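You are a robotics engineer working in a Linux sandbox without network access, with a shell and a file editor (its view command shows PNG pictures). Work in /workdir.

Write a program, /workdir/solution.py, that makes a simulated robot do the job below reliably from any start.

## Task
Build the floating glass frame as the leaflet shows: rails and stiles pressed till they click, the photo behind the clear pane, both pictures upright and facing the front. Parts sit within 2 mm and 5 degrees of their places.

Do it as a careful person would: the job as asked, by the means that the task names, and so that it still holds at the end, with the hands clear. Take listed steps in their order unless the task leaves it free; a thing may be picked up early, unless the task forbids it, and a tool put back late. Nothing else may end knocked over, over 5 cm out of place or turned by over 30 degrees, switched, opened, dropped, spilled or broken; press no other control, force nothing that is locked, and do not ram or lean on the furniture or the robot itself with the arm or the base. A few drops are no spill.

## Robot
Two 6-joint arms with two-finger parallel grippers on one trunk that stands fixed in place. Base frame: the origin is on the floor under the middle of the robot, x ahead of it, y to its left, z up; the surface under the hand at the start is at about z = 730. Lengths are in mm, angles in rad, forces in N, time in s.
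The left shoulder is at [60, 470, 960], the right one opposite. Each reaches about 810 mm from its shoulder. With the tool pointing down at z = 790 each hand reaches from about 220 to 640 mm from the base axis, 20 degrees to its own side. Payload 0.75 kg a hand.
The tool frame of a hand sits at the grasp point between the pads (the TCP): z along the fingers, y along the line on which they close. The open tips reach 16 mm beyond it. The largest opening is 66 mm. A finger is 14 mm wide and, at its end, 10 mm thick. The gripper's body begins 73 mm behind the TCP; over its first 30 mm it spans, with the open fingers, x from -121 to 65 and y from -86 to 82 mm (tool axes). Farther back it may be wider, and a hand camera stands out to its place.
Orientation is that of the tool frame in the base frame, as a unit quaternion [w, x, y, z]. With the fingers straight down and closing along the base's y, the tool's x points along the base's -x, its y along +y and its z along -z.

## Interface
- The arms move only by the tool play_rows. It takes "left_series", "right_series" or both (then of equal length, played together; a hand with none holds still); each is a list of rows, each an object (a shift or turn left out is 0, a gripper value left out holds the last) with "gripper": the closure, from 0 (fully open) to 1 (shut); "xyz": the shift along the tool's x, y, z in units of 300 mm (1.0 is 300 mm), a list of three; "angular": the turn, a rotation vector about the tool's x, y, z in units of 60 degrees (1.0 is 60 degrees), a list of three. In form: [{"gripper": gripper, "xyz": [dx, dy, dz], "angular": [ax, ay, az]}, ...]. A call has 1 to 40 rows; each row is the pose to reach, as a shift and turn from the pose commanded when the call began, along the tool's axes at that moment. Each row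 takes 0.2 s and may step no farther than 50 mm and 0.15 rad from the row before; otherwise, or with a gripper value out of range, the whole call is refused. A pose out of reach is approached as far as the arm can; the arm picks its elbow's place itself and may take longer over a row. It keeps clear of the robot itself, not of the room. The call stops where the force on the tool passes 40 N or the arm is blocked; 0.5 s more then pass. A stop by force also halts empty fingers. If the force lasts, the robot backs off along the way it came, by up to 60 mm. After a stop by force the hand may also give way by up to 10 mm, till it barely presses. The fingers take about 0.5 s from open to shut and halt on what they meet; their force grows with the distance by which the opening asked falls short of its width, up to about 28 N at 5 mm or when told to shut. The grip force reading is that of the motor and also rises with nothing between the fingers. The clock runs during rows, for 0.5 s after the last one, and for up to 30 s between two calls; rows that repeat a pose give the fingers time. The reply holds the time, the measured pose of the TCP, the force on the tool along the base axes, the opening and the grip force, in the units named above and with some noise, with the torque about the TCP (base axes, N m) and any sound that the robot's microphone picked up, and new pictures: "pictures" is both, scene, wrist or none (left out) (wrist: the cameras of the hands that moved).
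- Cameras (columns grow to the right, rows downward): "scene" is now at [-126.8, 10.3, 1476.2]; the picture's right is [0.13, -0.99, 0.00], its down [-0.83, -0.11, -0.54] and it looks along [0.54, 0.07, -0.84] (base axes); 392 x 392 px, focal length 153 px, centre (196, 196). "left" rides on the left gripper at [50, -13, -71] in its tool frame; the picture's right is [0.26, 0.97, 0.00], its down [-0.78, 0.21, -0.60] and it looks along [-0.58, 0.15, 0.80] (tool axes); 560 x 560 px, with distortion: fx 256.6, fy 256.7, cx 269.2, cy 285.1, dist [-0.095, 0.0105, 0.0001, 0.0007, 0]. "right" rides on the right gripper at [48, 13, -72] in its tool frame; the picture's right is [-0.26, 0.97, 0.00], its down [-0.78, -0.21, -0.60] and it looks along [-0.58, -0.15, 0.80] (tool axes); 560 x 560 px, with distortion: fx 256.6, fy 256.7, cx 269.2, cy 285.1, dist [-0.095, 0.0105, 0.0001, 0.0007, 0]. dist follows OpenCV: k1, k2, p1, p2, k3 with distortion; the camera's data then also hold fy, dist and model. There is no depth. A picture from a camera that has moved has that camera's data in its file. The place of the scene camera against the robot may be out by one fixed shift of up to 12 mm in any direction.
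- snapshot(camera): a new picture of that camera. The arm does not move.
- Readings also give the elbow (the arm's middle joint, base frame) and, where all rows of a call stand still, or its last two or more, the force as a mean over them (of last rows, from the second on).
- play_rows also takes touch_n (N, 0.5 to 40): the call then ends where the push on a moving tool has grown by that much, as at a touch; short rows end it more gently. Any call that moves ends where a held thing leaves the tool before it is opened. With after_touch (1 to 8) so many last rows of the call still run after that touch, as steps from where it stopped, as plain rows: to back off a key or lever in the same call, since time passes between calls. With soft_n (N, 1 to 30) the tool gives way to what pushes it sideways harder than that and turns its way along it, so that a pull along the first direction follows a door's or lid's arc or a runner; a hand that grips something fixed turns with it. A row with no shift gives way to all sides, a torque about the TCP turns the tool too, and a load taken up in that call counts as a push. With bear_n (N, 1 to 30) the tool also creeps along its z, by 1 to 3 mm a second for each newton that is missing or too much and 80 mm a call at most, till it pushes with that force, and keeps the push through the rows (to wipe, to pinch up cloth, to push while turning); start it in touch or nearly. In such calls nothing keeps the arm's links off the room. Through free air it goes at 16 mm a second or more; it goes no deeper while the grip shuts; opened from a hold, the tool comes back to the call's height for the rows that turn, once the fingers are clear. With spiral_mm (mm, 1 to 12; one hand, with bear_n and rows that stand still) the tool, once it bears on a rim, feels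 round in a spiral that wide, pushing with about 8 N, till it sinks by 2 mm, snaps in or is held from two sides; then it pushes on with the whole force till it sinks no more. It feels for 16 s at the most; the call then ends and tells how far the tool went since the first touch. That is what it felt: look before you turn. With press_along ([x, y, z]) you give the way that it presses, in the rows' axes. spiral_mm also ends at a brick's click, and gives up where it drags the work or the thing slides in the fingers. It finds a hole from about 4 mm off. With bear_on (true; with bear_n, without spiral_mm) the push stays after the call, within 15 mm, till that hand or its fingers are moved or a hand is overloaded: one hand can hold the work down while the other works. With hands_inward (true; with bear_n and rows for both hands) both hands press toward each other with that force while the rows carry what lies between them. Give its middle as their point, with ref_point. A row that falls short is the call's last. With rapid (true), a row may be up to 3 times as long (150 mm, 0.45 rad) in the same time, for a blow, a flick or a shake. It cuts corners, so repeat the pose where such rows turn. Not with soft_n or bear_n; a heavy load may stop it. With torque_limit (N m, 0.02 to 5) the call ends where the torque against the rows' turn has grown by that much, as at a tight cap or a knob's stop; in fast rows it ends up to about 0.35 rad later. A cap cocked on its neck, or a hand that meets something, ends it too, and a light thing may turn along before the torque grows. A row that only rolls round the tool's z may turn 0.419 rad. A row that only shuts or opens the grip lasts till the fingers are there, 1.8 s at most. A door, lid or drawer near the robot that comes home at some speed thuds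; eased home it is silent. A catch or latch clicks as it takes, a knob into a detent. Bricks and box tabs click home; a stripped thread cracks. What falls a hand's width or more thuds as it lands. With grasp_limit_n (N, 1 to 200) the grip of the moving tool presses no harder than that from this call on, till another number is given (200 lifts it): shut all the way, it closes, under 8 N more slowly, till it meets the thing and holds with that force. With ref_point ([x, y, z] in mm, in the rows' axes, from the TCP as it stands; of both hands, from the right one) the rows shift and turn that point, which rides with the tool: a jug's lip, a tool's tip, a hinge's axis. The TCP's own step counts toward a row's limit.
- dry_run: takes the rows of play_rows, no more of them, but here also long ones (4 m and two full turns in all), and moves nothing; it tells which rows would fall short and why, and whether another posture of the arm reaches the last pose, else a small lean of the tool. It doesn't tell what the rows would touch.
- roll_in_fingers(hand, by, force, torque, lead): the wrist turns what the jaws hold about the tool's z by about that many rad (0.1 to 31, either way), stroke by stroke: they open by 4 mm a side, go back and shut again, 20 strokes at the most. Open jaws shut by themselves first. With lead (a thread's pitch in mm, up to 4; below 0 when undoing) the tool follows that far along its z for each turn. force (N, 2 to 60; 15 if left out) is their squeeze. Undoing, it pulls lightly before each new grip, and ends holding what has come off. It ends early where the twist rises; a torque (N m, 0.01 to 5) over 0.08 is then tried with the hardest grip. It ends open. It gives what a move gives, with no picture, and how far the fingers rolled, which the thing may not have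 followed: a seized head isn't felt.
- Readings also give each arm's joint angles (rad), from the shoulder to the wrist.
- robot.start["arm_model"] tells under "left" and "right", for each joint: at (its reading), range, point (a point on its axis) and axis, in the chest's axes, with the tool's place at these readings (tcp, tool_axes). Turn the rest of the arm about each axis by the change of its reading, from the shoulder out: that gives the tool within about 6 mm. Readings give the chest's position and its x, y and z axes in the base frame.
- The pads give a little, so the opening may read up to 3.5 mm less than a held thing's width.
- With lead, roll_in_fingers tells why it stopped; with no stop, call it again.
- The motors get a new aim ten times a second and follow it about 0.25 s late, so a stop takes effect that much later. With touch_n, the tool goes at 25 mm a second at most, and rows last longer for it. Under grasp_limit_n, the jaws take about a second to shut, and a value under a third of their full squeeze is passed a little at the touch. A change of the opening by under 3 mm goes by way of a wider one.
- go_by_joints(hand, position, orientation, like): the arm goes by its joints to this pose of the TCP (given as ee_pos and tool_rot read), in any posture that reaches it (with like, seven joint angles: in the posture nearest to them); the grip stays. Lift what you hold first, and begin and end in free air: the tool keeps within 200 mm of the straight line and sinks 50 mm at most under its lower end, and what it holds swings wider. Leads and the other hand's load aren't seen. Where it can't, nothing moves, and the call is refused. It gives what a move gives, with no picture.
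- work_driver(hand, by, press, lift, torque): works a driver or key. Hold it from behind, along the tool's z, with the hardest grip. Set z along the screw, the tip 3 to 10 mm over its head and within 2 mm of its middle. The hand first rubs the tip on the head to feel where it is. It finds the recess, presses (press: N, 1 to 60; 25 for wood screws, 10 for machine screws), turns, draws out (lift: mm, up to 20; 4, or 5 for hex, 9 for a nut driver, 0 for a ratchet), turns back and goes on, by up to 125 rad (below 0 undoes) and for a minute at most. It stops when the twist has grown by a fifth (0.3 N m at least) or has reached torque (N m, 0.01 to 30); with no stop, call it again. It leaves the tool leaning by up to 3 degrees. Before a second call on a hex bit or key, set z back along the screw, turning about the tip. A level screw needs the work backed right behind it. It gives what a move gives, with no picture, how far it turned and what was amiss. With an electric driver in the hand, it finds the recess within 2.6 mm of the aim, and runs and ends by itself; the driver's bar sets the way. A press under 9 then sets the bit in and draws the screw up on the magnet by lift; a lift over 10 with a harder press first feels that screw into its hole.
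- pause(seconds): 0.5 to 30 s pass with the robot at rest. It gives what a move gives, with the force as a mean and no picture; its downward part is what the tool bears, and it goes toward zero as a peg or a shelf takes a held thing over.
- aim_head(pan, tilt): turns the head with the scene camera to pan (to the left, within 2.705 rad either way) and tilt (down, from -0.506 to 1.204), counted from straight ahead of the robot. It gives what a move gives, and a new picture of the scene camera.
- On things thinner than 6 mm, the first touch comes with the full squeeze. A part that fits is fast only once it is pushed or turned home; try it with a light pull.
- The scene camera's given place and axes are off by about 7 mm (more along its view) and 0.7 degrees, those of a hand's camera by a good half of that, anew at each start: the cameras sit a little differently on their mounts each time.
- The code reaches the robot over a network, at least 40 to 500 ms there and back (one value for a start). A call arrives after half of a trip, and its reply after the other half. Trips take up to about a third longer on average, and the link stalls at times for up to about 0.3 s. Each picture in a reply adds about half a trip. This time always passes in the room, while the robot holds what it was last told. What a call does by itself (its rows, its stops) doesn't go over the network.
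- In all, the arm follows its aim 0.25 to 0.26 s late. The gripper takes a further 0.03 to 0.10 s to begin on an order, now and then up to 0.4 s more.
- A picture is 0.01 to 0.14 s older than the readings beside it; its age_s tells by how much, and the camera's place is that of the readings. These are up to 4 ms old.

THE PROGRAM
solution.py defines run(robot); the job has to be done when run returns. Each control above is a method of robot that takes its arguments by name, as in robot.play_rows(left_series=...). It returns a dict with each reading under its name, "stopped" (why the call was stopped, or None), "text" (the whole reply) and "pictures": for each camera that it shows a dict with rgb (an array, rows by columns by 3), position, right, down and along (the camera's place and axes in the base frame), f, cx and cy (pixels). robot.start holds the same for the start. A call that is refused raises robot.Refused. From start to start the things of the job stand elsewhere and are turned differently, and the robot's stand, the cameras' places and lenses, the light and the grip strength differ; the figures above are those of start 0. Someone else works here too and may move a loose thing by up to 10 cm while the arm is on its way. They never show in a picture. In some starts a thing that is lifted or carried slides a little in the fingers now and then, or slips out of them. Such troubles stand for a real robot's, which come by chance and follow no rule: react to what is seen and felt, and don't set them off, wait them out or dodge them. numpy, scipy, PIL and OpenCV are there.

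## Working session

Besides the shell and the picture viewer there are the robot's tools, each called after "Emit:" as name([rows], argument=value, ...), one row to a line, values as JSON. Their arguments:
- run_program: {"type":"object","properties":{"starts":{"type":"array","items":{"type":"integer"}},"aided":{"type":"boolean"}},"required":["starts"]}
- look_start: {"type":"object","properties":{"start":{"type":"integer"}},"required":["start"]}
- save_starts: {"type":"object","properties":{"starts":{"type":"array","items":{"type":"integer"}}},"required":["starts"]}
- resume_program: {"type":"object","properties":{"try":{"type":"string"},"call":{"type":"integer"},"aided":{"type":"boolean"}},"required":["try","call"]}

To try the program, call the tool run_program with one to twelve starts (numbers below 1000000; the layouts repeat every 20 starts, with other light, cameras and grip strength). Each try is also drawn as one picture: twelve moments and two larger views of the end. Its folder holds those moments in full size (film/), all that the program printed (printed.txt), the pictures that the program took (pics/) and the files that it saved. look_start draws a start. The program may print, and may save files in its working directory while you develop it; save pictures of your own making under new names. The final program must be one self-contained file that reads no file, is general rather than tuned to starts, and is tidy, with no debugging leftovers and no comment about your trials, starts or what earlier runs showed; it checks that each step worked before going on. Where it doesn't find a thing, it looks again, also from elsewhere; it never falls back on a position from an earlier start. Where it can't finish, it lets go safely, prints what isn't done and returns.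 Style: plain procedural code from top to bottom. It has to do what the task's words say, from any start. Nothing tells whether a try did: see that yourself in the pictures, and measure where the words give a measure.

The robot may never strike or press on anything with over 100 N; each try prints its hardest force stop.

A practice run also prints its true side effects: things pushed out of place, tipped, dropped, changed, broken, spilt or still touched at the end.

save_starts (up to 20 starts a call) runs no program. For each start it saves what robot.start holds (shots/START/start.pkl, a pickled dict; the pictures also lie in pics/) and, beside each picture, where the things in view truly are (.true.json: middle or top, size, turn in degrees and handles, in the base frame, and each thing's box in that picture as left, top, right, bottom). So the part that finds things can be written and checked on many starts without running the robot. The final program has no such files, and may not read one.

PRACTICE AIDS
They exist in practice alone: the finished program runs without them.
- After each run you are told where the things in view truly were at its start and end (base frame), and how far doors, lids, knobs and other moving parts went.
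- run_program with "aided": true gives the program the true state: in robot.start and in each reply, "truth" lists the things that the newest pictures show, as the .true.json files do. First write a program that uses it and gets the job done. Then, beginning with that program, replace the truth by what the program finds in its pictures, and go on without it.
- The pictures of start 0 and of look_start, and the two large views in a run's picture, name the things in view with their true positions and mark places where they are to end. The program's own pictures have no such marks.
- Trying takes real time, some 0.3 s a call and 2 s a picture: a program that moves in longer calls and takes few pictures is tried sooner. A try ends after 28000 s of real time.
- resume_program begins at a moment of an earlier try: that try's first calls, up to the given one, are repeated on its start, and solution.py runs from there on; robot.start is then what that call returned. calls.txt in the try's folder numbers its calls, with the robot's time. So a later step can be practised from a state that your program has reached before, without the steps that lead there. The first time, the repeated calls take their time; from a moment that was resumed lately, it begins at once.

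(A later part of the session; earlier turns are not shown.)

Emit:
run_program(starts=[80,81,83,84,86,88,70,71,94,95,97,99])

```text
start 80: the program ran to its end; ended at 976 s after 442 calls; force stops 0; side effects: none; picture: runs/026_start80/film.png
truly, at the start (base frame, mm): sunset photo pane middle [443.0, 290.0, 816.0], turned -90.0 degrees; clear cover pane middle [518.0, 350.0, 816.0], turned -90.0 degrees; backdrop picture middle [538.0, -205.0, 850.0], turned -90.0 degrees; mortised bottom rail middle [395.0, 299.0, 751.0], turned -98.0 degrees; grooved stile middle [368.0, -132.0, 753.0], turned -88.0 degrees; grooved stile middle [360.0, -186.0, 753.0], turned -93.0 degrees; nailed top rail middle [412.0, -285.0, 747.0], turned -137.0 degrees; floating frame parts board middle [425.0, 50.0, 745.0], turned -90.0 degrees; weighted plinth middle [475.0, 50.0, 749.0], turned -90.0 degrees
truly, at the end (base frame, mm): sunset photo pane middle [448.0, 54.0, 844.0], turned -91.0 degrees; clear cover pane middle [444.0, 53.0, 844.0], turned 89.0 degrees; backdrop picture middle [508.0, 53.0, 852.0], turned -91.0 degrees; mortised bottom rail middle [446.0, 53.0, 764.0], turned 89.0 degrees; grooved stile middle [447.0, 110.0, 844.0], turned 89.0 degrees; grooved stile middle [445.0, -4.0, 844.0], turned 90.0 degrees; nailed top rail middle [446.0, 53.0, 922.0], turned 89.0 degrees; round foot middle [520.0, -445.0, 739.0], turned -90.0 degrees; finial collar middle [520.0, -525.0, 735.0], turned -90.0 degrees; ball bead middle [520.0, -615.0, 744.0], turned -90.0 degrees
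the bottom rail is not where it was; trying again
The bottom rail is in its place.
The first stile is in its place.
The second stile is in its place.
The photo pane is in its place.
The clear pane is in its place.
The top rail is in its place.
The backdrop is in its place.

start 81: the program ran to its end; ended at 918 s after 484 calls; force stops 0; side effects: none; picture: runs/026_start81/film.png
truly, at the start (base frame, mm): sunset photo pane middle [493.0, 240.0, 816.0], turned -90.0 degrees; clear cover pane middle [568.0, 300.0, 816.0], turned -90.0 degrees; backdrop picture middle [588.0, -255.0, 850.0], turned -90.0 degrees; mortised bottom rail middle [434.0, 259.0, 751.0], turned 66.0 degrees; grooved stile middle [418.0, -182.0, 753.0], turned -88.0 degrees; grooved stile middle [410.0, -236.0, 753.0], turned -93.0 degrees; nailed top rail middle [415.0, -320.0, 747.0], turned -2.0 degrees; floating frame parts board middle [475.0, 0.0, 745.0], turned -90.0 degrees; weighted plinth middle [525.0, 0.0, 749.0], turned -90.0 degrees
truly, at the end (base frame, mm): sunset photo pane middle [491.0, 5.0, 844.0], turned -92.0 degrees; clear cover pane middle [488.0, 5.0, 844.0], turned -92.0 degrees; backdrop picture middle [552.0, 3.0, 852.0], turned -92.0 degrees; mortised bottom rail middle [490.0, 5.0, 764.0], turned -92.0 degrees; grooved stile middle [488.0, -52.0, 844.0], turned 88.0 degrees; grooved stile middle [492.0, 62.0, 844.0], turned 86.0 degrees; nailed top rail middle [490.0, 5.0, 922.0], turned 87.0 degrees; round foot middle [570.0, -495.0, 739.0], turned -90.0 degrees
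The bottom rail is in its place.
The first stile is in its place.
The second stile is in its place.
The photo pane is in its place.
The clear pane is in its place.
The top rail is in its place.
The backdrop is in its place.

start 83: the program ran to its end; ended at 864 s after 452 calls; force stops 0; side effects: none; picture: runs/026_start83/film.png
truly, at the start (base frame, mm): sunset photo pane middle [443.0, 290.0, 816.0], turned -90.0 degrees; clear cover pane middle [518.0, 350.0, 816.0], turned -90.0 degrees; backdrop picture middle [538.0, -205.0, 850.0], turned -90.0 degrees; mortised bottom rail middle [335.0, 301.0, 751.0], turned 73.0 degrees; grooved stile middle [368.0, -132.0, 753.0], turned -88.0 degrees; grooved stile middle [360.0, -186.0, 753.0], turned -93.0 degrees; nailed top rail middle [346.0, -259.0, 747.0], turned -177.0 degrees; floating frame parts board middle [425.0, 50.0, 745.0], turned -90.0 degrees; weighted plinth middle [475.0, 50.0, 749.0], turned -90.0 degrees; round foot middle [520.0, -445.0, 739.0], turned -90.0 degrees; tapered stem middle [610.0, -445.0, 741.0], turned -90.0 degrees; floating glass frame leaflet middle [750.0, 6.0, 863.0], turned -80.0 degrees
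truly, at the end (base frame, mm): sunset photo pane middle [442.0, 54.0, 844.0], turned -91.0 degrees; clear cover pane middle [439.0, 54.0, 844.0], turned 89.0 degrees; backdrop picture middle [503.0, 53.0, 852.0], turned -91.0 degrees; mortised bottom rail middle [441.0, 54.0, 764.0], turned -91.0 degrees; grooved stile middle [442.0, 111.0, 844.0], turned 87.0 degrees; grooved stile middle [440.0, -3.0, 844.0], turned 89.0 degrees; nailed top rail middle [441.0, 54.0, 922.0], turned 89.0 degrees; round foot middle [520.0, -445.0, 739.0], turned -90.0 degrees; finial collar middle [520.0, -525.0, 735.0], turned -90.0 degrees; ball bead middle [520.0, -615.0, 744.0], turned -90.0 degrees
The bottom rail is in its place.
The first stile is in its place.
The second stile is in its place.
The photo pane is in its place.
The clear pane is in its place.
The top rail is in its place.
The backdrop is in its place.

start 84: the program ran to its end; ended at 982 s after 456 calls; force stops 0; side effects: none; picture: runs/026_start84/film.png
truly, at the start (base frame, mm): sunset photo pane middle [543.0, 290.0, 816.0], turned -90.0 degrees; clear cover pane middle [618.0, 350.0, 816.0], turned -90.0 degrees; backdrop picture middle [638.0, -205.0, 850.0], turned -90.0 degrees; mortised bottom rail middle [478.0, 288.0, 751.0], turned 103.0 degrees; grooved stile middle [468.0, -132.0, 753.0], turned -88.0 degrees; grooved stile middle [460.0, -186.0, 753.0], turned -93.0 degrees; nailed top rail middle [465.0, -270.0, 747.0], turned -2.0 degrees; floating frame parts board middle [525.0, 50.0, 745.0], turned -90.0 degrees; weighted plinth middle [575.0, 50.0, 749.0], turned -90.0 degrees
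truly, at the end (base frame, mm): sunset photo pane middle [544.0, 53.0, 844.0], turned -91.0 degrees; clear cover pane middle [541.0, 53.0, 844.0], turned -91.0 degrees; backdrop picture middle [605.0, 53.0, 852.0], turned -90.0 degrees; mortised bottom rail middle [543.0, 53.0, 764.0], turned 90.0 degrees; grooved stile middle [543.0, 110.0, 844.0], turned 89.0 degrees; grooved stile middle [542.0, -4.0, 844.0], turned 91.0 degrees; nailed top rail middle [543.0, 53.0, 922.0], turned 90.0 degrees
The bottom rail is in its place.
The first stile is in its place.
The second stile is in its place.
The photo pane is in its place.
The clear pane is in its place.
The top rail is in its place.
The backdrop is in its place.

start 86: the program ran to its end; ended at 1017 s after 540 calls; force stops 0; side effects: none; picture: runs/026_start86/film.png
truly, at the start (base frame, mm): sunset photo pane middle [493.0, 340.0, 816.0], turned -90.0 degrees; clear cover pane middle [568.0, 400.0, 816.0], turned -90.0 degrees; backdrop picture middle [588.0, -155.0, 850.0], turned -90.0 degrees; mortised bottom rail middle [407.0, 342.0, 751.0], turned 154.0 degrees; grooved stile middle [418.0, -82.0, 753.0], turned -88.0 degrees; grooved stile middle [410.0, -136.0, 753.0], turned -93.0 degrees; nailed top rail middle [415.0, -220.0, 747.0], turned -2.0 degrees; floating frame parts board middle [475.0, 100.0, 745.0], turned -90.0 degrees; weighted plinth middle [525.0, 100.0, 749.0], turned -90.0 degrees
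truly, at the end (base frame, mm): sunset photo pane middle [497.0, 101.0, 844.0], turned -90.0 degrees; clear cover pane middle [494.0, 100.0, 844.0], turned 90.0 degrees; backdrop picture middle [560.0, 101.0, 852.0], turned -90.0 degrees; mortised bottom rail middle [495.0, 101.0, 764.0], turned 90.0 degrees; grooved stile middle [495.0, 44.0, 844.0], turned 91.0 degrees; grooved stile middle [495.0, 158.0, 844.0], turned 89.0 degrees; nailed top rail middle [495.0, 101.0, 922.0], turned -90.0 degrees; round foot middle [570.0, -395.0, 739.0], turned -90.0 degrees; finial collar middle [570.0, -475.0, 735.0], turned -90.0 degrees
The bottom rail is in its place.
The first stile is in its place.
the second stile is not where it was; trying again
The second stile is in its place.
The photo pane is in its place.
The clear pane is in its place.
The top rail is in its place.
The backdrop leans a little in its slot.
The backdrop is in its place.

start 88: the program ran to its end; ended at 978 s after 487 calls; force stops 0; side effects: none; picture: runs/026_start88/film.png
truly, at the start (base frame, mm): sunset photo pane middle [443.0, 390.0, 816.0], turned -90.0 degrees; clear cover pane middle [518.0, 450.0, 816.0], turned -90.0 degrees; backdrop picture middle [538.0, -105.0, 850.0], turned -90.0 degrees; mortised bottom rail middle [317.0, 408.0, 751.0], turned 146.0 degrees; grooved stile middle [368.0, -32.0, 753.0], turned -88.0 degrees; grooved stile middle [360.0, -86.0, 753.0], turned -93.0 degrees; nailed top rail middle [365.0, -170.0, 747.0], turned -2.0 degrees; floating frame parts board middle [425.0, 150.0, 745.0], turned -90.0 degrees; weighted plinth middle [475.0, 150.0, 749.0], turned -90.0 degrees; round foot middle [520.0, -345.0, 739.0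], turned -90.0 degrees
truly, at the end (base frame, mm): sunset photo pane middle [446.0, 153.0, 844.0], turned -91.0 degrees; clear cover pane middle [442.0, 154.0, 844.0], turned 89.0 degrees; backdrop picture middle [503.0, 153.0, 852.0], turned -91.0 degrees; mortised bottom rail middle [444.0, 154.0, 764.0], turned 89.0 degrees; grooved stile middle [443.0, 97.0, 844.0], turned 89.0 degrees; grooved stile middle [445.0, 211.0, 844.0], turned 91.0 degrees; nailed top rail middle [444.0, 154.0, 922.0], turned -91.0 degrees; ball bead middle [520.0, -515.0, 744.0], turned -90.0 degrees; finial collar middle [520.0, -425.0, 735.0], turned -90.0 degrees; round foot middle [520.0, -345.0, 739.0], turned -90.0 degrees; spacer ring middle [520.0, -595.0, 734.0], turned -90.0 degrees
The bottom rail is in its place.
The first stile is in its place.
The second stile is in its place.
The photo pane is in its place.
The clear pane is in its place.
The top rail is in its place.
The backdrop leans a little in its slot.
The backdrop is in its place.

start 70: the program ran to its end; ended at 1213 s after 662 calls; force stops 0; side effects: none; picture: runs/026_start70/film.png
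truly, at the start (base frame, mm): sunset photo pane middle [443.0, 240.0, 816.0], turned -90.0 degrees; clear cover pane middle [518.0, 300.0, 816.0], turned -90.0 degrees; backdrop picture middle [538.0, -255.0, 850.0], turned -90.0 degrees; mortised bottom rail middle [346.0, 254.0, 751.0], turned -5.0 degrees; grooved stile middle [368.0, -182.0, 753.0], turned -88.0 degrees; grooved stile middle [360.0, -236.0, 753.0], turned -93.0 degrees; nailed top rail middle [365.0, -320.0, 747.0], turned -2.0 degrees; floating frame parts board middle [425.0, 0.0, 745.0], turned -90.0 degrees; weighted plinth middle [475.0, 0.0, 749.0], turned -90.0 degrees; round foot middle [520.0, -495.0, 739.0], turned -90.0 degrees; tapered stem middle [610.0, -495.0, 741.0], turned -90.0 degrees; finial collar middle [520.0, -575.0, 735.0], turned -90.0 degrees
truly, at the end (base frame, mm): sunset photo pane middle [449.0, 4.0, 844.0], turned -93.0 degrees; clear cover pane middle [446.0, 4.0, 844.0], turned 87.0 degrees; backdrop picture middle [512.0, 1.0, 852.0], turned -93.0 degrees; mortised bottom rail middle [448.0, 4.0, 764.0], turned -93.0 degrees; grooved stile middle [445.0, -53.0, 844.0], turned 87.0 degrees; grooved stile middle [450.0, 61.0, 844.0], turned 86.0 degrees; nailed top rail middle [448.0, 4.0, 922.0], turned 87.0 degrees; round foot middle [520.0, -495.0, 739.0], turned -90.0 degrees; finial collar middle [520.0, -575.0, 735.0], turned -90.0 degrees
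The bottom rail is in its place.
The first stile is in its place.
The second stile is in its place.
the photo pane is not where it was; trying again
the photo pane does not show in the fingers; trying again
The photo pane is in its place.
The clear pane is in its place.
the top rail has slipped out of the fingers; trying again
the top rail does not go into its seat; trying again
The top rail is in its place.
The backdrop is in its place.

start 71: the program ran to its end; ended at 1014 s after 463 calls; force stops 0; side effects: none; picture: runs/026_start71/film.png
truly, at the start (base frame, mm): sunset photo pane middle [443.0, 340.0, 816.0], turned -90.0 degrees; clear cover pane middle [518.0, 400.0, 816.0], turned -90.0 degrees; backdrop picture middle [538.0, -155.0, 850.0], turned -90.0 degrees; mortised bottom rail middle [335.0, 340.0, 751.0], turned -86.0 degrees; grooved stile middle [368.0, -82.0, 753.0], turned -88.0 degrees; grooved stile middle [360.0, -136.0, 753.0], turned -93.0 degrees; nailed top rail middle [365.0, -220.0, 747.0], turned -2.0 degrees; floating frame parts board middle [425.0, 100.0, 745.0], turned -90.0 degrees; weighted plinth middle [475.0, 100.0, 749.0], turned -90.0 degrees; round foot middle [520.0, -395.0, 739.0], turned -90.0 degrees
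truly, at the end (base frame, mm): sunset photo pane middle [447.0, 101.0, 844.0], turned -90.0 degrees; clear cover pane middle [444.0, 101.0, 844.0], turned 90.0 degrees; backdrop picture middle [508.0, 100.0, 852.0], turned -90.0 degrees; mortised bottom rail middle [446.0, 100.0, 764.0], turned -90.0 degrees; grooved stile middle [446.0, 43.0, 844.0], turned 91.0 degrees; grooved stile middle [446.0, 157.0, 844.0], turned 89.0 degrees; nailed top rail middle [446.0, 100.0, 922.0], turned -90.0 degrees; round foot middle [520.0, -395.0, 739.0], turned -90.0 degrees; finial collar middle [520.0, -475.0, 735.0], turned -90.0 degrees; ball bead middle [520.0, -565.0, 744.0], turned -90.0 degrees
The bottom rail is in its place.
The first stile is in its place.
The second stile is in its place.
The photo pane is in its place.
The clear pane is in its place.
The top rail is in its place.
The backdrop is in its place.

start 94: the program ran to its end; ended at 925 s after 480 calls; force stops 0; side effects: none; picture: runs/026_start94/film.png
truly, at the start (base frame, mm): sunset photo pane middle [443.0, 190.0, 816.0], turned -90.0 degrees; clear cover pane middle [518.0, 250.0, 816.0], turned -90.0 degrees; backdrop picture middle [538.0, -305.0, 850.0], turned -90.0 degrees; mortised bottom rail middle [375.0, 187.0, 751.0], turned -107.0 degrees; grooved stile middle [368.0, -232.0, 753.0], turned -88.0 degrees; grooved stile middle [360.0, -286.0, 753.0], turned -93.0 degrees; nailed top rail middle [423.0, -371.0, 747.0], turned -157.0 degrees; floating frame parts board middle [425.0, -50.0, 745.0], turned -90.0 degrees; weighted plinth middle [475.0, -50.0, 749.0], turned -90.0 degrees; round foot middle [520.0, -545.0, 739.0], turned -90.0 degrees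; tapered stem middle [610.0, -545.0, 741.0], turned -90.0 degrees; finial collar middle [520.0, -625.0, 735.0], turned -90.0 degrees; floating glass frame leaflet middle [767.0, -73.0, 863.0], turned -91.0 degrees
truly, at the end (base frame, mm): sunset photo pane middle [446.0, -50.0, 844.0], turned -89.0 degrees; clear cover pane middle [443.0, -50.0, 844.0], turned -89.0 degrees; backdrop picture middle [507.0, -49.0, 852.0], turned -90.0 degrees; mortised bottom rail middle [445.0, -50.0, 764.0], turned 91.0 degrees; grooved stile middle [444.0, 6.0, 844.0], turned 91.0 degrees; grooved stile middle [446.0, -107.0, 844.0], turned 92.0 degrees; nailed top rail middle [445.0, -50.0, 922.0], turned 90.0 degrees; round foot middle [520.0, -545.0, 739.0], turned -90.0 degrees
The bottom rail is in its place.
The first stile is in its place.
The second stile is in its place.
The photo pane is in its place.
The clear pane is in its place.
The top rail is in its place.
The backdrop is in its place.

start 95: the program ran to its end; ended at 1170 s after 464 calls; force stops 0; side effects: none; picture: runs/026_start95/film.png
truly, at the start (base frame, mm): sunset photo pane middle [443.0, 190.0, 816.0], turned -90.0 degrees; clear cover pane middle [518.0, 250.0, 816.0], turned -90.0 degrees; backdrop picture middle [538.0, -305.0, 850.0], turned -90.0 degrees; mortised bottom rail middle [354.0, 174.0, 751.0], turned 104.0 degrees; grooved stile middle [368.0, -232.0, 753.0], turned -88.0 degrees; grooved stile middle [360.0, -286.0, 753.0], turned -93.0 degrees; nailed top rail middle [365.0, -370.0, 747.0], turned -2.0 degrees; floating frame parts board middle [425.0, -50.0, 745.0], turned -90.0 degrees; weighted plinth middle [475.0, -50.0, 749.0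], turned -90.0 degrees; round foot middle [520.0, -545.0, 739.0], turned -90.0 degrees; finial collar middle [520.0, -625.0, 735.0], turned -90.0 degrees; spool spindle middle [700.0, -545.0, 745.0], turned -90.0 degrees; candle cup middle [610.0, -625.0, 747.0], turned -90.0 degrees; floating glass frame leaflet middle [760.0, -29.0, 863.0], turned -93.0 degrees
truly, at the end (base frame, mm): sunset photo pane middle [444.0, -51.0, 844.0], turned -90.0 degrees; clear cover pane middle [440.0, -51.0, 844.0], turned -90.0 degrees; backdrop picture middle [504.0, -51.0, 852.0], turned -90.0 degrees; mortised bottom rail middle [442.0, -51.0, 764.0], turned -90.0 degrees; grooved stile middle [442.0, -108.0, 844.0], turned 90.0 degrees; grooved stile middle [442.0, 6.0, 844.0], turned 90.0 degrees; nailed top rail middle [442.0, -51.0, 922.0], turned 90.0 degrees; round foot middle [520.0, -545.0, 739.0], turned -90.0 degrees
The bottom rail is in its place.
The first stile is in its place.
The second stile is in its place.
the photo pane has slipped out of the fingers; trying again
The photo pane is in its place.
The clear pane is in its place.
The top rail is in its place.
The backdrop is in its place.

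start 97: the program ran to its end; ended at 1213 s after 539 calls; force stops 0; side effects: none; picture: runs/026_start97/film.png
truly, at the start (base frame, mm): sunset photo pane middle [443.0, 240.0, 816.0], turned -90.0 degrees; clear cover pane middle [518.0, 300.0, 816.0], turned -90.0 degrees; backdrop picture middle [538.0, -255.0, 850.0], turned -90.0 degrees; mortised bottom rail middle [335.0, 240.0, 751.0], turned -86.0 degrees; grooved stile middle [368.0, -182.0, 753.0], turned -88.0 degrees; grooved stile middle [360.0, -236.0, 753.0], turned -93.0 degrees; nailed top rail middle [364.0, -336.0, 747.0], turned 179.0 degrees; floating frame parts board middle [425.0, 0.0, 745.0], turned -90.0 degrees; weighted plinth middle [475.0, 0.0, 749.0], turned -90.0 degrees; round foot middle [520.0, -495.0, 739.0], turned -90.0 degrees; tapered stem middle [610.0, -495.0, 741.0], turned -90.0 degrees; finial collar middle [520.0, -575.0, 735.0], turned -90.0 degrees; candle cup middle [610.0, -575.0, 747.0], turned -90.0 degrees; spool spindle middle [700.0, -495.0, 745.0], turned -90.0 degrees
truly, at the end (base frame, mm): sunset photo pane middle [441.0, 4.0, 844.0], turned -92.0 degrees; clear cover pane middle [438.0, 4.0, 844.0], turned 88.0 degrees; backdrop picture middle [502.0, 2.0, 852.0], turned -92.0 degrees; mortised bottom rail middle [440.0, 4.0, 764.0], turned 88.0 degrees; grooved stile middle [438.0, -53.0, 844.0], turned 88.0 degrees; grooved stile middle [442.0, 61.0, 844.0], turned 87.0 degrees; nailed top rail middle [440.0, 4.0, 922.0], turned -92.0 degrees; round foot middle [520.0, -495.0, 739.0], turned -90.0 degrees; finial collar middle [520.0, -575.0, 735.0], turned -90.0 degrees
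the bottom rail is not where it was; trying again
The bottom rail is in its place.
The first stile is in its place.
The second stile is in its place.
The photo pane is in its place.
The clear pane is in its place.
The top rail is in its place.
The backdrop is in its place.

start 99: the program ran to its end; ended at 946 s after 465 calls; force stops 0; side effects: none; picture: runs/026_start99/film.png
truly, at the start (base frame, mm): sunset photo pane middle [443.0, 290.0, 816.0], turned -90.0 degrees; clear cover pane middle [518.0, 350.0, 816.0], turned -90.0 degrees; backdrop picture middle [538.0, -205.0, 850.0], turned -90.0 degrees; mortised bottom rail middle [335.0, 290.0, 751.0], turned -86.0 degrees; grooved stile middle [368.0, -132.0, 753.0], turned -88.0 degrees; grooved stile middle [360.0, -186.0, 753.0], turned -93.0 degrees; nailed top rail middle [365.0, -270.0, 747.0], turned -2.0 degrees; floating frame parts board middle [425.0, 50.0, 745.0], turned -90.0 degrees; weighted plinth middle [475.0, 50.0, 749.0], turned -90.0 degrees
truly, at the end (base frame, mm): sunset photo pane middle [446.0, 51.0, 844.0], turned -91.0 degrees; clear cover pane middle [443.0, 51.0, 844.0], turned 89.0 degrees; backdrop picture middle [507.0, 50.0, 852.0], turned -91.0 degrees; mortised bottom rail middle [445.0, 51.0, 764.0], turned -91.0 degrees; grooved stile middle [446.0, 108.0, 844.0], turned 88.0 degrees; grooved stile middle [444.0, -6.0, 844.0], turned 90.0 degrees; nailed top rail middle [445.0, 51.0, 922.0], turned 89.0 degrees; round foot middle [520.0, -445.0, 739.0], turned -90.0 degrees; finial collar middle [520.0, -525.0, 735.0], turned -90.0 degrees; ball bead middle [520.0, -615.0, 744.0], turned -90.0 degrees
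The bottom rail is in its place.
The first stile is in its place.
the second stile is not where it was; trying again
The second stile is in its place.
The photo pane is in its place.
The clear pane is in its place.
The top rail is in its place.
The backdrop is in its place.
```

```bash
cd /workdir && ls runs | tail -20 && wc -l src/*.py && cat src/7fit.py
```

```text
025_start66
025_start68
025_start70
025_start71
025_start74
025_start75
025_start77
025_start79
026_start70
026_start71
026_start80
026_start81
026_start83
026_start84
026_start86
026_start88
026_start94
026_start95
026_start97
026_start99
   78 src/1geo.py
  134 src/2shapes.py
  252 src/3vis.py
  380 src/4arm.py
  332 src/5see.py
  270 src/6act.py
  240 src/7fit.py
   69 src/8main.py
 1755 total


# ---------------------------------------------------------------- fitting parts


def seat(name):
    """A part's goal on the plinth, moved along with the parts that it enters."""
    goal, drift = THING[name]["goal"], []
    for support in (THING[other] for other in SUPPORTS.get(name, ())):
        mouth = goal[:3, 3] + [0, support["home"][1, 3], FOOT[name][2] + ENTRY[name]]
        drift.append(apply(support["T"] @ inv(support["home"]), mouth) - mouth)
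    if not drift:
        return goal
    return pose(np.mean(drift, axis=0)) @ goal @ turn(Z, np.degrees((drift[-1][0] - drift[0][0]) / 114))


def foot_corners(name):
    return np.array([(x, y, 1) for x in (-1, 1) for y in (-1, 1)]) * FOOT[name]


def foot_offsets(name):
    """How far the corners of a part's foot are from their places, along the plinth's axes, lowest first."""
    corners = foot_corners(name)
    offsets = apply(inv(where(THING["plinth"])) @ where(THING[name]), corners) - apply(seat(name), corners)
    return offsets[np.argsort(offsets[:, 2])]


def height_of(name):
    return foot_offsets(name)[:, 2].mean()


def tool_over(hand, name, height, inset=0.0, lean=0.0):
    return tool_for(name, over(hand, name, seat(name), height, inset, lean))


def levers(n, points):
    """How points that ride on a node move along the world's axes when the node moves."""
    T = where(n)
    axes = np.broadcast_to(T[:3, :3], (len(points), 3, 3))
    return np.concatenate([axes, np.cross(apply(inv(T), points)[:, None], axes)], axis=2)


def watch(hand, name, keep_off=()):
    """Take an empty hand to where its camera tells best how a part's foot stands to what it enters."""
    loose = {other: node(where(THING[other]), spread(1.5, 1), form=SHAPES[other])
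             for other in (name, *SUPPORTS.get(name, ("plinth",)))}
    built = [thing for other, thing in THING.items() if other not in loose and chain(thing)[0] is THING["plinth"]]
    hiding = [THING[other] for other in STANDS if other != name and THING[other]["parent"] is THING["board"]]
    hiding += robot_nodes()[2 - HANDS.index(hand):][:1]
    part, *supports = loose.values()
    corners = apply(part["T"], foot_corners(name))
    nearest = np.argmin([np.linalg.norm(corners - support["T"][:3, 3], axis=1) for support in supports], axis=0)
    gap = np.concatenate([levers(part, corners)] + [-levers(support, corners) * (nearest == k)[:, None, None]
                                                    for k, support in enumerate(supports)], axis=2)

    def worth(view, own_hand):
        things, free = [part, *supports, *built, *hiding, own_hand], [part, *supports, own_hand["parent"]]
        edges = visible_edges(view, things)
        edges = {key: value[edges["plain"] & (edges["owner"] < len(loose) + len(built))] for key, value in edges.items()}
        J = edge_jacobian(view, edges, things, free)
        cov = np.linalg.inv(np.linalg.inv(joint_covariance(free)) + J.T @ (J * edge_trust(edges["line"])[:, None]))
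        return -np.log(np.einsum("cij,jk,cik->", gap, cov[:-6, :-6], gap) + 8e3 * np.trace(cov[3:5, 3:5])) / 2

    go_and_face(hand, corners.mean(0), (50, 230), worth, keep_off)


def look_at_work(name, shaken=True):
    """Look at a held part with both cameras; after contact it, and the plinth, may have shifted."""
    if shaken:
        loosen(name, 1, 1.5)
        loosen("plinth", 1.2, .4)
    if not shows(look_at_held(HANDS, name)["plinth"]):
        loosen("plinth", 4, 1.5)
        if not look(HANDS, ["plinth"]):
            raise Missing("plinth", "is not where it was")


def carry_over(hand, name):
    """Carry a held part over its seat and set the other hand to watch."""
    thing = THING[name]
    cost, thing["goal"] = fitting(hand, name, (0, inv(thing["T"]), ARM[hand]["width"]), seat_scene(name), False)
    if cost == np.inf:
        raise Trouble(f"the grip on the {name} does not suit its place")
    stages = ((ENTRY[name] + 24, 1, 1), (ENTRY[name], 1, 1), (ENTRY[name] - 6,), (RELEASE.get(name, 0),))
    postures = [angles(ARM[hand]["geometry"], tool_over(hand, name, *stage)) for stage in stages]
    make_way(hand, postures)
    travel(hand, postures[0])
    watch(OTHER[hand], name, [solid for q in postures[1:] for solid in arm_solids(hand, q)])
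    look_at_work(name)


def hover(hand, name, height, aside=(0, 0)):
    """Hold a part ready to enter its seat, by small corrections in free air. Returns whether it was there already."""
    T = shift(*aside) @ tool_over(hand, name, height, 1, 1)
    aimed = apply(T @ THING[name]["T"], foot_corners(name))
    allowed = [*np.clip(np.multiply(TACTICS[name]["inset"], .4), .45, 1.5), 2] + .2 * (aimed - aimed.min(0))[:, 2:]
    for attempt in range(10):
        miss = (apply(where(THING[name]), foot_corners(name)) - aimed) @ where(THING["plinth"])[:3, :3]
        if (np.abs(miss) < allowed * (1.3 if attempt == 0 else .9 + attempt / 10)).all():
            return attempt == 0
        glide(hand, T, 3)
    return False


def press(hand, name, steps, jiggle=0.0):
    """Push a held part through its foot, in steps of (tool pose, force along the plinth's axes)."""
    axes = where(THING["plinth"])[:3, :3]
    bear(hand, [(T, axes @ force) for T, force in steps], apply(THING[name]["T"], FOOT[name] * Z), jiggle)


def probe(hand, name):
    """Feel a part's leading corner into a narrow gap: set it down lightly, and lift and aim anew where it is held up."""
    entry = ENTRY[name]
    for attempt in range(6):
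        glide(hand, tool_over(hand, name, entry - 2.5, 1, 1), 1.5, touching=True)
        reached = foot_offsets(name)[0, 2]
        if reached > entry - 4:
            glide(hand, tool_over(hand, name, max(min(reached, entry) - 3, entry - 5.5), 1, 1), 1.5, touching=True)
        if foot_offsets(name)[0, 2] < entry - 2:
            return True
        glide(hand, shift(z=6) @ tool(hand), 3)
        if attempt % 2:
            look_at_work(name)
        hover(hand, name, entry + 5, RNG.normal(0, .15 * attempt, 2))
    return False


def enter(hand, name):
    """Get a part's foot into its seat: one corner first, well inside, then slid to the walls till the rest drops in."""
    tactics, entry, corner = TACTICS[name], ENTRY[name], leading_corner(hand, name)
    clear, rest, down = entry + (11 if name in PANES else 5), entry - tactics["dip"], tactics["push"][2]
    glide(hand, tool_over(hand, name, clear + 5, 1, 1), 5)
    for _ in range(3):
        look_at_work(name, False)
        if hover(hand, name, clear):
            break
    if down:
        heights = [*np.linspace(clear, rest, 5)[1:], rest]
        press(hand, name, [(tool_over(hand, name, z, 1, 1), -down * Z * (z == rest)) for z in heights])
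    elif not probe(hand, name):
        return False
    for strength in (1, 1.6, 2.3):
        x, y = strength * corner * tactics["push"][:2]
        lower, steps = entry - (8 if name in PANES else 6), []
        for t in (.35, .7, 1, 1, 1, 1) if x else ():
            steps.append((tool_over(hand, name, rest, (1 - t, 1), 1), [t * x, 0, -down]))
        for t in (.35, .7, 1, 1, 1, 1, 1) if y else ():
            steps.append((tool_over(hand, name, rest, (x == 0, 1 - t), 1), [x, t * y, -down]))
        for t in (.2, .4, .6, .8, 1, 1, 1, 1):
            steps.append((tool_over(hand, name, rest + (lower - rest) * t, (x == 0, 0), 1 - (1 - LAST_LEAN) * t),
                          [.7 * x, .7 * y, -down - 1.5]))
        press(hand, name, steps, 1 if down else .6)
        look_at_work(name)
        offsets = foot_offsets(name)
        if (offsets[0, :2] * corner > [1.8 if name == "clear pane" else 3.5, 2.5]).any():
            return False
        if offsets[2, 2] < entry - 1.5:
            return True
        if not y:
            return False
    return False


def push_home(hand, name, clicks):
    """Straighten a part that has entered its seat, and push it down to its place; rails and stiles till they click."""
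    end, lean, stalls, seen_at = RELEASE.get(name, 0), LAST_LEAN, 0, height_of(name)
    sideways = .3 * leading_corner(hand, name) * TACTICS[name]["push"][:2]
    while ROBOT["clicks"] <= clicks and stalls < 3 and (lean or height_of(name) > end + 1.5 + 2 * (stalls > 0)):
        height, shares = height_of(name), (.15, .3, .5, .7, .85, 1, 1, 1, 1) if lean or stalls else (.35, .7, 1, 1)
        force = [*sideways * [lean > 0 or name in PANES, lean > 0], -2 - stalls]
        steps = [(tool_over(hand, name, height + max(-8, end - height) * t, (name == "photo pane", 0), lean * (1 - t)),
                  force) for t in shares]
        press(hand, name, steps, .8 if lean or stalls else 0)
        if lean or height_of(name) > height - 1 or height_of(name) < max(seen_at - 35, end + 1.5):
            look_at_work(name)
            seen_at = height_of(name)
        lean, stalls = 0, stalls + 1 if height_of(name) > height - 1 else 0
    if name in RAILS + STILES:
        snap_in(hand, name, 3 if name == "top rail" else clicks)    # the top rail presses every joint home
    return height_of(name) < end + 3.5


def snap_in(hand, name, clicks):
    """Press a part ever harder till more than so many clicks have been heard, or harder than any joint needs."""
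    for force in (7, 11, 15, 19):
        if ROBOT["clicks"] > clicks and height_of(name) < 2.5:
            return
        press(hand, name, [(tool_over(hand, name, min(height_of(name), 1)), -force * Z)] * 6, .6)
        look_at_work(name)


def let_go(hand, name):
    """Leave a part in its seat and see that it stays there."""
    ease_off(hand)
    slack = ((.4, .4, .4), (.2, 1.5, .3)) if name == "backdrop" else ((.8, .4, .4), (.2, .6, .3)) if name in PANES \
        else ((.4, .4, .4), (.4, .4, .4))
    lodge(THING[name], THING["plinth"], THING[name]["goal"], *slack)
    draw_back(hand, ARM[hand]["width"] + SPARE)
    loosen("plinth", 1.2, .4)
    for _ in range(2):
        if look(HANDS, [name]):
            return
        watch(OTHER[hand], name)
    raise Missing(name, "does not show in its seat")


def top_offset(name):
    """How far the top of a standing part is from its place, across the part."""
    return apply(inv(where(THING["plinth"]) @ PLACES[name]) @ where(THING[name]), SHAPES[name]["bulk"][0][7] * Z)[0]


def leave_upright(hand, name):
    """Let go of a part so that it stands upright in a slot in which it could lean; take hold again if it does."""
    G, width = inv(THING[name]["T"]), ARM[hand]["width"]
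    for _ in range(4):
        for _ in range(4):
            ease_off(hand)
            look_at_work(name)
            if abs(top_offset(name)) < 1.2:
                break
            glide(hand, tool_over(hand, name, min(height_of(name), 1) - .5), 2, touching=True)
        let_go(hand, name)
        if abs(top_offset(name)) < 2.5:
            return
        take_hold(hand, name, G, width + .8)
    let_go(hand, name)
    print(f"The {name} leans a little in its slot.")


def fit_in(hand, name):
    """Put a held part into its place and let go of it."""
    carry_over(hand, name)
    for _ in range(4):
        clicks = ROBOT["clicks"]
        if (enter(hand, name) or ROBOT["clicks"] > clicks) and push_home(hand, name, clicks):
            return leave_upright(hand, name) if name == "backdrop" else let_go(hand, name)
        ease_off(hand)
        glide(hand, shift(z=ENTRY[name] + 14 - foot_offsets(name)[0, 2]) @ tool(hand), 5)
        look_at_work(name)
    raise Trouble(f"the {name} does not go into its seat")
```

```bash
cd /workdir && grep TOP runs/026*/log.txt; grep STAT runs/026*/log.txt | head -100
```

```text
runs/026_start70/log.txt:[633 1166s] TOP -0.8
runs/026_start70/log.txt:[638 1172s] TOP -6.3
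runs/026_start70/log.txt:[651 1189s] TOP -11.4
runs/026_start70/log.txt:[655 1194s] TOP -0.3
runs/026_start70/log.txt:[660 1200s] TOP -0.3
runs/026_start71/log.txt:[426 954s] TOP 2.0
runs/026_start71/log.txt:[430 959s] TOP -0.4
runs/026_start71/log.txt:[436 967s] TOP -9.5
runs/026_start71/log.txt:[450 986s] TOP -10.3
runs/026_start71/log.txt:[454 992s] TOP -0.4
runs/026_start71/log.txt:[461 1002s] TOP 0.0
runs/026_start80/log.txt:[434 956s] TOP -0.6
runs/026_start80/log.txt:[440 964s] TOP 0.2
runs/026_start81/log.txt:[409 802s] TOP 1.3
runs/026_start81/log.txt:[413 807s] TOP -1.0
runs/026_start81/log.txt:[418 812s] TOP -6.2
runs/026_start81/log.txt:[428 832s] TOP -5.0
runs/026_start81/log.txt:[432 837s] TOP 0.6
runs/026_start81/log.txt:[438 845s] TOP -6.5
runs/026_start81/log.txt:[452 865s] TOP -6.9
runs/026_start81/log.txt:[456 871s] TOP 0.7
runs/026_start81/log.txt:[461 877s] TOP -9.0
runs/026_start81/log.txt:[472 894s] TOP -8.4
runs/026_start81/log.txt:[476 899s] TOP -0.3
runs/026_start81/log.txt:[482 907s] TOP 0.4
runs/026_start83/log.txt:[431 830s] TOP -1.3
runs/026_start83/log.txt:[435 835s] TOP -3.1
runs/026_start83/log.txt:[439 839s] TOP -1.9
runs/026_start83/log.txt:[443 844s] TOP -2.9
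runs/026_start83/log.txt:[450 853s] TOP -0.1
runs/026_start84/log.txt:[447 961s] TOP -0.2
runs/026_start84/log.txt:[454 971s] TOP 0.1
runs/026_start86/log.txt:[453 896s] TOP 0.8
runs/026_start86/log.txt:[458 901s] TOP 6.8
runs/026_start86/log.txt:[468 916s] TOP 5.6
runs/026_start86/log.txt:[472 921s] TOP 1.9
runs/026_start86/log.txt:[476 925s] TOP 1.4
runs/026_start86/log.txt:[480 929s] TOP 0.7
runs/026_start86/log.txt:[485 935s] TOP -9.3
runs/026_start86/log.txt:[496 950s] TOP -11.0
runs/026_start86/log.txt:[500 955s] TOP -0.1
runs/026_start86/log.txt:[505 961s] TOP -5.3
runs/026_start86/log.txt:[516 974s] TOP -11.0
runs/026_start86/log.txt:[520 980s] TOP 0.7
runs/026_start86/log.txt:[525 986s] TOP 5.8
runs/026_start88/log.txt:[385 828s] TOP 0.9
runs/026_start88/log.txt:[392 838s] TOP -7.3
runs/026_start88/log.txt:[404 855s] TOP -7.2
runs/026_start88/log.txt:[408 861s] TOP -0.9
runs/026_start88/log.txt:[415 871s] TOP 9.2
runs/026_start88/log.txt:[425 884s] TOP 10.1
runs/026_start88/log.txt:[429 890s] TOP 1.2
runs/026_start88/log.txt:[433 895s] TOP 0.6
runs/026_start88/log.txt:[440 905s] TOP -7.4
runs/026_start88/log.txt:[452 921s] TOP -7.4
runs/026_start88/log.txt:[456 928s] TOP 1.7
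runs/026_start88/log.txt:[460 932s] TOP 2.1
runs/026_start88/log.txt:[464 937s] TOP 0.5
runs/026_start88/log.txt:[471 947s] TOP -6.8
runs/026_start94/log.txt:[404 807s] TOP -0.2
runs/026_start94/log.txt:[409 814s] TOP 6.3
runs/026_start94/log.txt:[420 830s] TOP 8.5
runs/026_start94/log.txt:[424 835s] TOP -0.7
runs/026_start94/log.txt:[429 841s] TOP 3.6
runs/026_start94/log.txt:[439 859s] TOP 6.8
runs/026_start94/log.txt:[443 864s] TOP -0.5
runs/026_start94/log.txt:[449 872s] TOP -8.0
runs/026_start94/log.txt:[459 889s] TOP -9.0
runs/026_start94/log.txt:[463 893s] TOP -1.7
runs/026_start94/log.txt:[467 897s] TOP -1.5
runs/026_start94/log.txt:[471 902s] TOP -1.3
runs/026_start94/log.txt:[478 911s] TOP -0.4
runs/026_start95/log.txt:[457 1149s] TOP 0.8
runs/026_start95/log.txt:[462 1157s] TOP 0.1
runs/026_start97/log.txt:[466 1067s] TOP 0.8
runs/026_start97/log.txt:[471 1075s] TOP -9.2
runs/026_start97/log.txt:[481 1098s] TOP -9.7
runs/026_start97/log.txt:[485 1105s] TOP -1.8
runs/026_start97/log.txt:[489 1110s] TOP 0.7
runs/026_start97/log.txt:[494 1118s] TOP -5.5
runs/026_start97/log.txt:[507 1145s] TOP -5.1
runs/026_start97/log.txt:[511 1152s] TOP -0.8
runs/026_start97/log.txt:[516 1160s] TOP 5.5
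runs/026_start97/log.txt:[528 1183s] TOP 4.5
runs/026_start97/log.txt:[532 1192s] TOP -0.3
runs/026_start97/log.txt:[537 1199s] TOP -0.2
runs/026_start99/log.txt:[432 893s] TOP 1.2
runs/026_start99/log.txt:[436 897s] TOP 0.7
runs/026_start99/log.txt:[441 904s] TOP -9.5
runs/026_start99/log.txt:[453 920s] TOP -10.1
runs/026_start99/log.txt:[457 926s] TOP -0.8
runs/026_start99/log.txt:[463 934s] TOP -0.3
runs/026_start70/log.txt:[180 429s] STAT photo pane 1 left ok 1 calls 11 drag [-0.2  0.2]
runs/026_start70/log.txt:[196 450s] STAT photo pane 0 left ok 1 calls 12 drag [-0.7  0.8]
runs/026_start70/log.txt:[208 467s] STAT photo pane 1 left ok 1 calls 8 drag [-0.1  0.1]
runs/026_start70/log.txt:[304 624s] STAT clear pane 0 left ok 0 calls 44 drag [0. 0.]
runs/026_start70/log.txt:[316 643s] STAT clear pane 1 left ok 0 calls 8 drag [0. 0.]
runs/026_start70/log.txt:[328 662s] STAT clear pane 0 left ok 0 calls 8 drag [-0.7 -0.1]
runs/026_start70/log.txt:[343 687s] STAT clear pane 1 left ok 1 calls 11 drag [0. 0.]
runs/026_start71/log.txt:[168 450s] STAT photo pane 1 left ok 1 calls 19 drag [-0.  -0.2]
runs/026_start71/log.txt:[183 473s] STAT photo pane 0 left ok 1 calls 11 drag [-0.1  0.2]
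runs/026_start71/log.txt:[198 496s] STAT photo pane 1 left ok 1 calls 11 drag [0.2 0. ]
runs/026_start71/log.txt:[263 624s] STAT clear pane 0 left ok 1 calls 10 drag [-0.5  0.3]
runs/026_start71/log.txt:[281 662s] STAT clear pane 1 left ok 0 calls 14 drag [-0.1 -0.1]
runs/026_start71/log.txt:[293 684s] STAT clear pane 0 left ok 1 calls 8 drag [-0.  -0.1]
runs/026_start80/log.txt:[169 439s] STAT photo pane 0 left ok 1 calls 19 drag [0.3 1.3]
runs/026_start80/log.txt:[181 459s] STAT photo pane 1 left ok 1 calls 8 drag [0.1 0.3]
runs/026_start80/log.txt:[192 478s] STAT photo pane 0 left ok 1 calls 7 drag [-0.1  0.4]
runs/026_start80/log.txt:[254 607s] STAT clear pane 1 left ok 1 calls 12 drag [0. 0.]
runs/026_start80/log.txt:[269 637s] STAT clear pane 0 left ok 1 calls 11 drag [0. 0.]
runs/026_start80/log.txt:[287 673s] STAT clear pane 1 left ok 0 calls 14 drag [0. 0.]
runs/026_start80/log.txt:[306 707s] STAT clear pane 0 left ok 1 calls 15 drag [1.7 2.2]
runs/026_start81/log.txt:[176 422s] STAT photo pane 0 left ok 1 calls 14 drag [-1.  1.]
runs/026_start81/log.txt:[188 440s] STAT photo pane 1 left ok 1 calls 8 drag [-0.6  0.7]
runs/026_start81/log.txt:[210 472s] STAT photo pane 0 left ok 1 calls 18 drag [-0.3  0.4]
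runs/026_start81/log.txt:[267 565s] STAT clear pane 1 left ok 1 calls 8 drag [-1.3  0.6]
runs/026_start81/log.txt:[282 589s] STAT clear pane 0 left ok 1 calls 11 drag [-0.9  0.4]
runs/026_start81/log.txt:[298 613s] STAT clear pane 1 left ok 1 calls 12 drag [0. 0.]
runs/026_start83/log.txt:[174 398s] STAT photo pane 1 left ok 1 calls 15 drag [-0.1  0.8]
runs/026_start83/log.txt:[199 431s] STAT photo pane 0 left ok 1 calls 21 drag [-0.   0.1]
runs/026_start83/log.txt:[219 454s] STAT photo pane 1 left ok 1 calls 16 drag [-0.2  0.2]
runs/026_start83/log.txt:[279 559s] STAT clear pane 0 left ok 1 calls 15 drag [0.  0.2]
runs/026_start83/log.txt:[295 583s] STAT clear pane 1 left ok 1 calls 12 drag [ 0.1 -0.1]
runs/026_start83/log.txt:[309 608s] STAT clear pane 0 left ok 1 calls 10 drag [ 0.2 -0.1]
runs/026_start84/log.txt:[177 469s] STAT photo pane 0 left ok 1 calls 25 drag [-0.8  0.5]
runs/026_start84/log.txt:[198 499s] STAT photo pane 1 left ok 1 calls 17 drag [-0.3  0.1]
runs/026_start84/log.txt:[210 519s] STAT photo pane 0 left ok 1 calls 8 drag [-0.5  0.4]
runs/026_start84/log.txt:[267 618s] STAT clear pane 1 left ok 1 calls 11 drag [-0.1  0.5]
runs/026_start84/log.txt:[285 646s] STAT clear pane 0 left ok 1 calls 14 drag [-0.3 -0.1]
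runs/026_start84/log.txt:[300 670s] STAT clear pane 1 left ok 1 calls 11 drag [0.  0.1]
runs/026_start86/log.txt:[200 448s] STAT photo pane 0 left ok 1 calls 17 drag [ 0.3 -0.1]
runs/026_start86/log.txt:[217 469s] STAT photo pane 1 left ok 1 calls 13 drag [0.  0.1]
runs/026_start86/log.txt:[234 490s] STAT photo pane 0 left ok 1 calls 13 drag [0. 0.]
runs/026_start86/log.txt:[293 596s] STAT clear pane 1 left ok 1 calls 12 drag [-0.1  0. ]
runs/026_start86/log.txt:[305 615s] STAT clear pane 0 left ok 1 calls 8 drag [-0.1  0.3]
runs/026_start86/log.txt:[317 635s] STAT clear pane 1 left ok 1 calls 8 drag [-0.   0.2]
runs/026_start88/log.txt:[150 378s] STAT photo pane 0 left ok 1 calls 12 drag [-0.5  0.9]
runs/026_start88/log.txt:[165 400s] STAT photo pane 1 left ok 1 calls 11 drag [ 0.  -0.7]
runs/026_start88/log.txt:[182 429s] STAT photo pane 0 left ok 1 calls 13 drag [0.  0.1]
runs/026_start88/log.txt:[236 538s] STAT clear pane 1 left ok 1 calls 11 drag [-0.2  0. ]
runs/026_start88/log.txt:[248 560s] STAT clear pane 0 left ok 1 calls 8 drag [-0.1 -0. ]
runs/026_start88/log.txt:[259 580s] STAT clear pane 1 left ok 1 calls 7 drag [-0.1  0.2]
runs/026_start94/log.txt:[177 399s] STAT photo pane 0 left ok 1 calls 20 drag [-0.8  0.6]
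runs/026_start94/log.txt:[194 422s] STAT photo pane 1 left ok 1 calls 13 drag [-0.3  0.4]
runs/026_start94/log.txt:[214 450s] STAT photo pane 0 left ok 1 calls 16 drag [-0.3  0.2]
runs/026_start94/log.txt:[265 549s] STAT clear pane 1 left ok 1 calls 11 drag [-0.2  0.3]
runs/026_start94/log.txt:[279 569s] STAT clear pane 0 left ok 1 calls 10 drag [-0. -0.]
runs/026_start94/log.txt:[295 593s] STAT clear pane 1 left ok 1 calls 12 drag [0.1 0.2]
runs/026_start95/log.txt:[223 667s] STAT photo pane 1 left ok 1 calls 14 drag [-0.1  0.6]
runs/026_start95/log.txt:[239 694s] STAT photo pane 0 left ok 1 calls 12 drag [-0.2  0.3]
runs/026_start95/log.txt:[259 728s] STAT photo pane 1 left ok 1 calls 16 drag [0.  0.3]
runs/026_start95/log.txt:[308 828s] STAT clear pane 0 left ok 1 calls 8 drag [-0.   0.6]
runs/026_start95/log.txt:[330 869s] STAT clear pane 1 left ok 1 calls 18 drag [-0.3  0.5]
runs/026_start95/log.txt:[345 900s] STAT clear pane 0 left ok 1 calls 11 drag [-0.2  1.5]
runs/026_start97/log.txt:[191 538s] STAT photo pane 1 left ok 1 calls 17 drag [ 0.  -0.2]
runs/026_start97/log.txt:[206 562s] STAT photo pane 0 left ok 1 calls 11 drag [-0.5  0.4]
runs/026_start97/log.txt:[223 589s] STAT photo pane 1 left ok 1 calls 13 drag [-0.5  0.6]
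runs/026_start97/log.txt:[279 708s] STAT clear pane 0 left ok 1 calls 11 drag [-0.4  0.3]
runs/026_start97/log.txt:[296 737s] STAT clear pane 1 left ok 1 calls 13 drag [-1.2  0.8]
runs/026_start97/log.txt:[323 787s] STAT clear pane 0 left ok 0 calls 23 drag [0. 0.]
runs/026_start97/log.txt:[344 824s] STAT clear pane 1 left ok 0 calls 17 drag [0. 0.]
runs/026_start97/log.txt:[356 846s] STAT clear pane 0 left ok 1 calls 8 drag [0. 0.]
runs/026_start99/log.txt:[171 409s] STAT photo pane 0 left ok 1 calls 12 drag [-0.   0.1]
runs/026_start99/log.txt:[187 432s] STAT photo pane 1 left ok 1 calls 12 drag [-0.4  0.1]
runs/026_start99/log.txt:[206 459s] STAT photo pane 0 left ok 1 calls 15 drag [ 0.1 -0.1]
runs/026_start99/log.txt:[261 564s] STAT clear pane 1 left ok 1 calls 11 drag [-0.3 -0.3]
runs/026_start99/log.txt:[276 588s] STAT clear pane 0 left ok 1 calls 11 drag [-0.  -0.1]
runs/026_start99/log.txt:[291 612s] STAT clear pane 1 left ok 1 calls 11 drag [ 0.3 -0.3]
```

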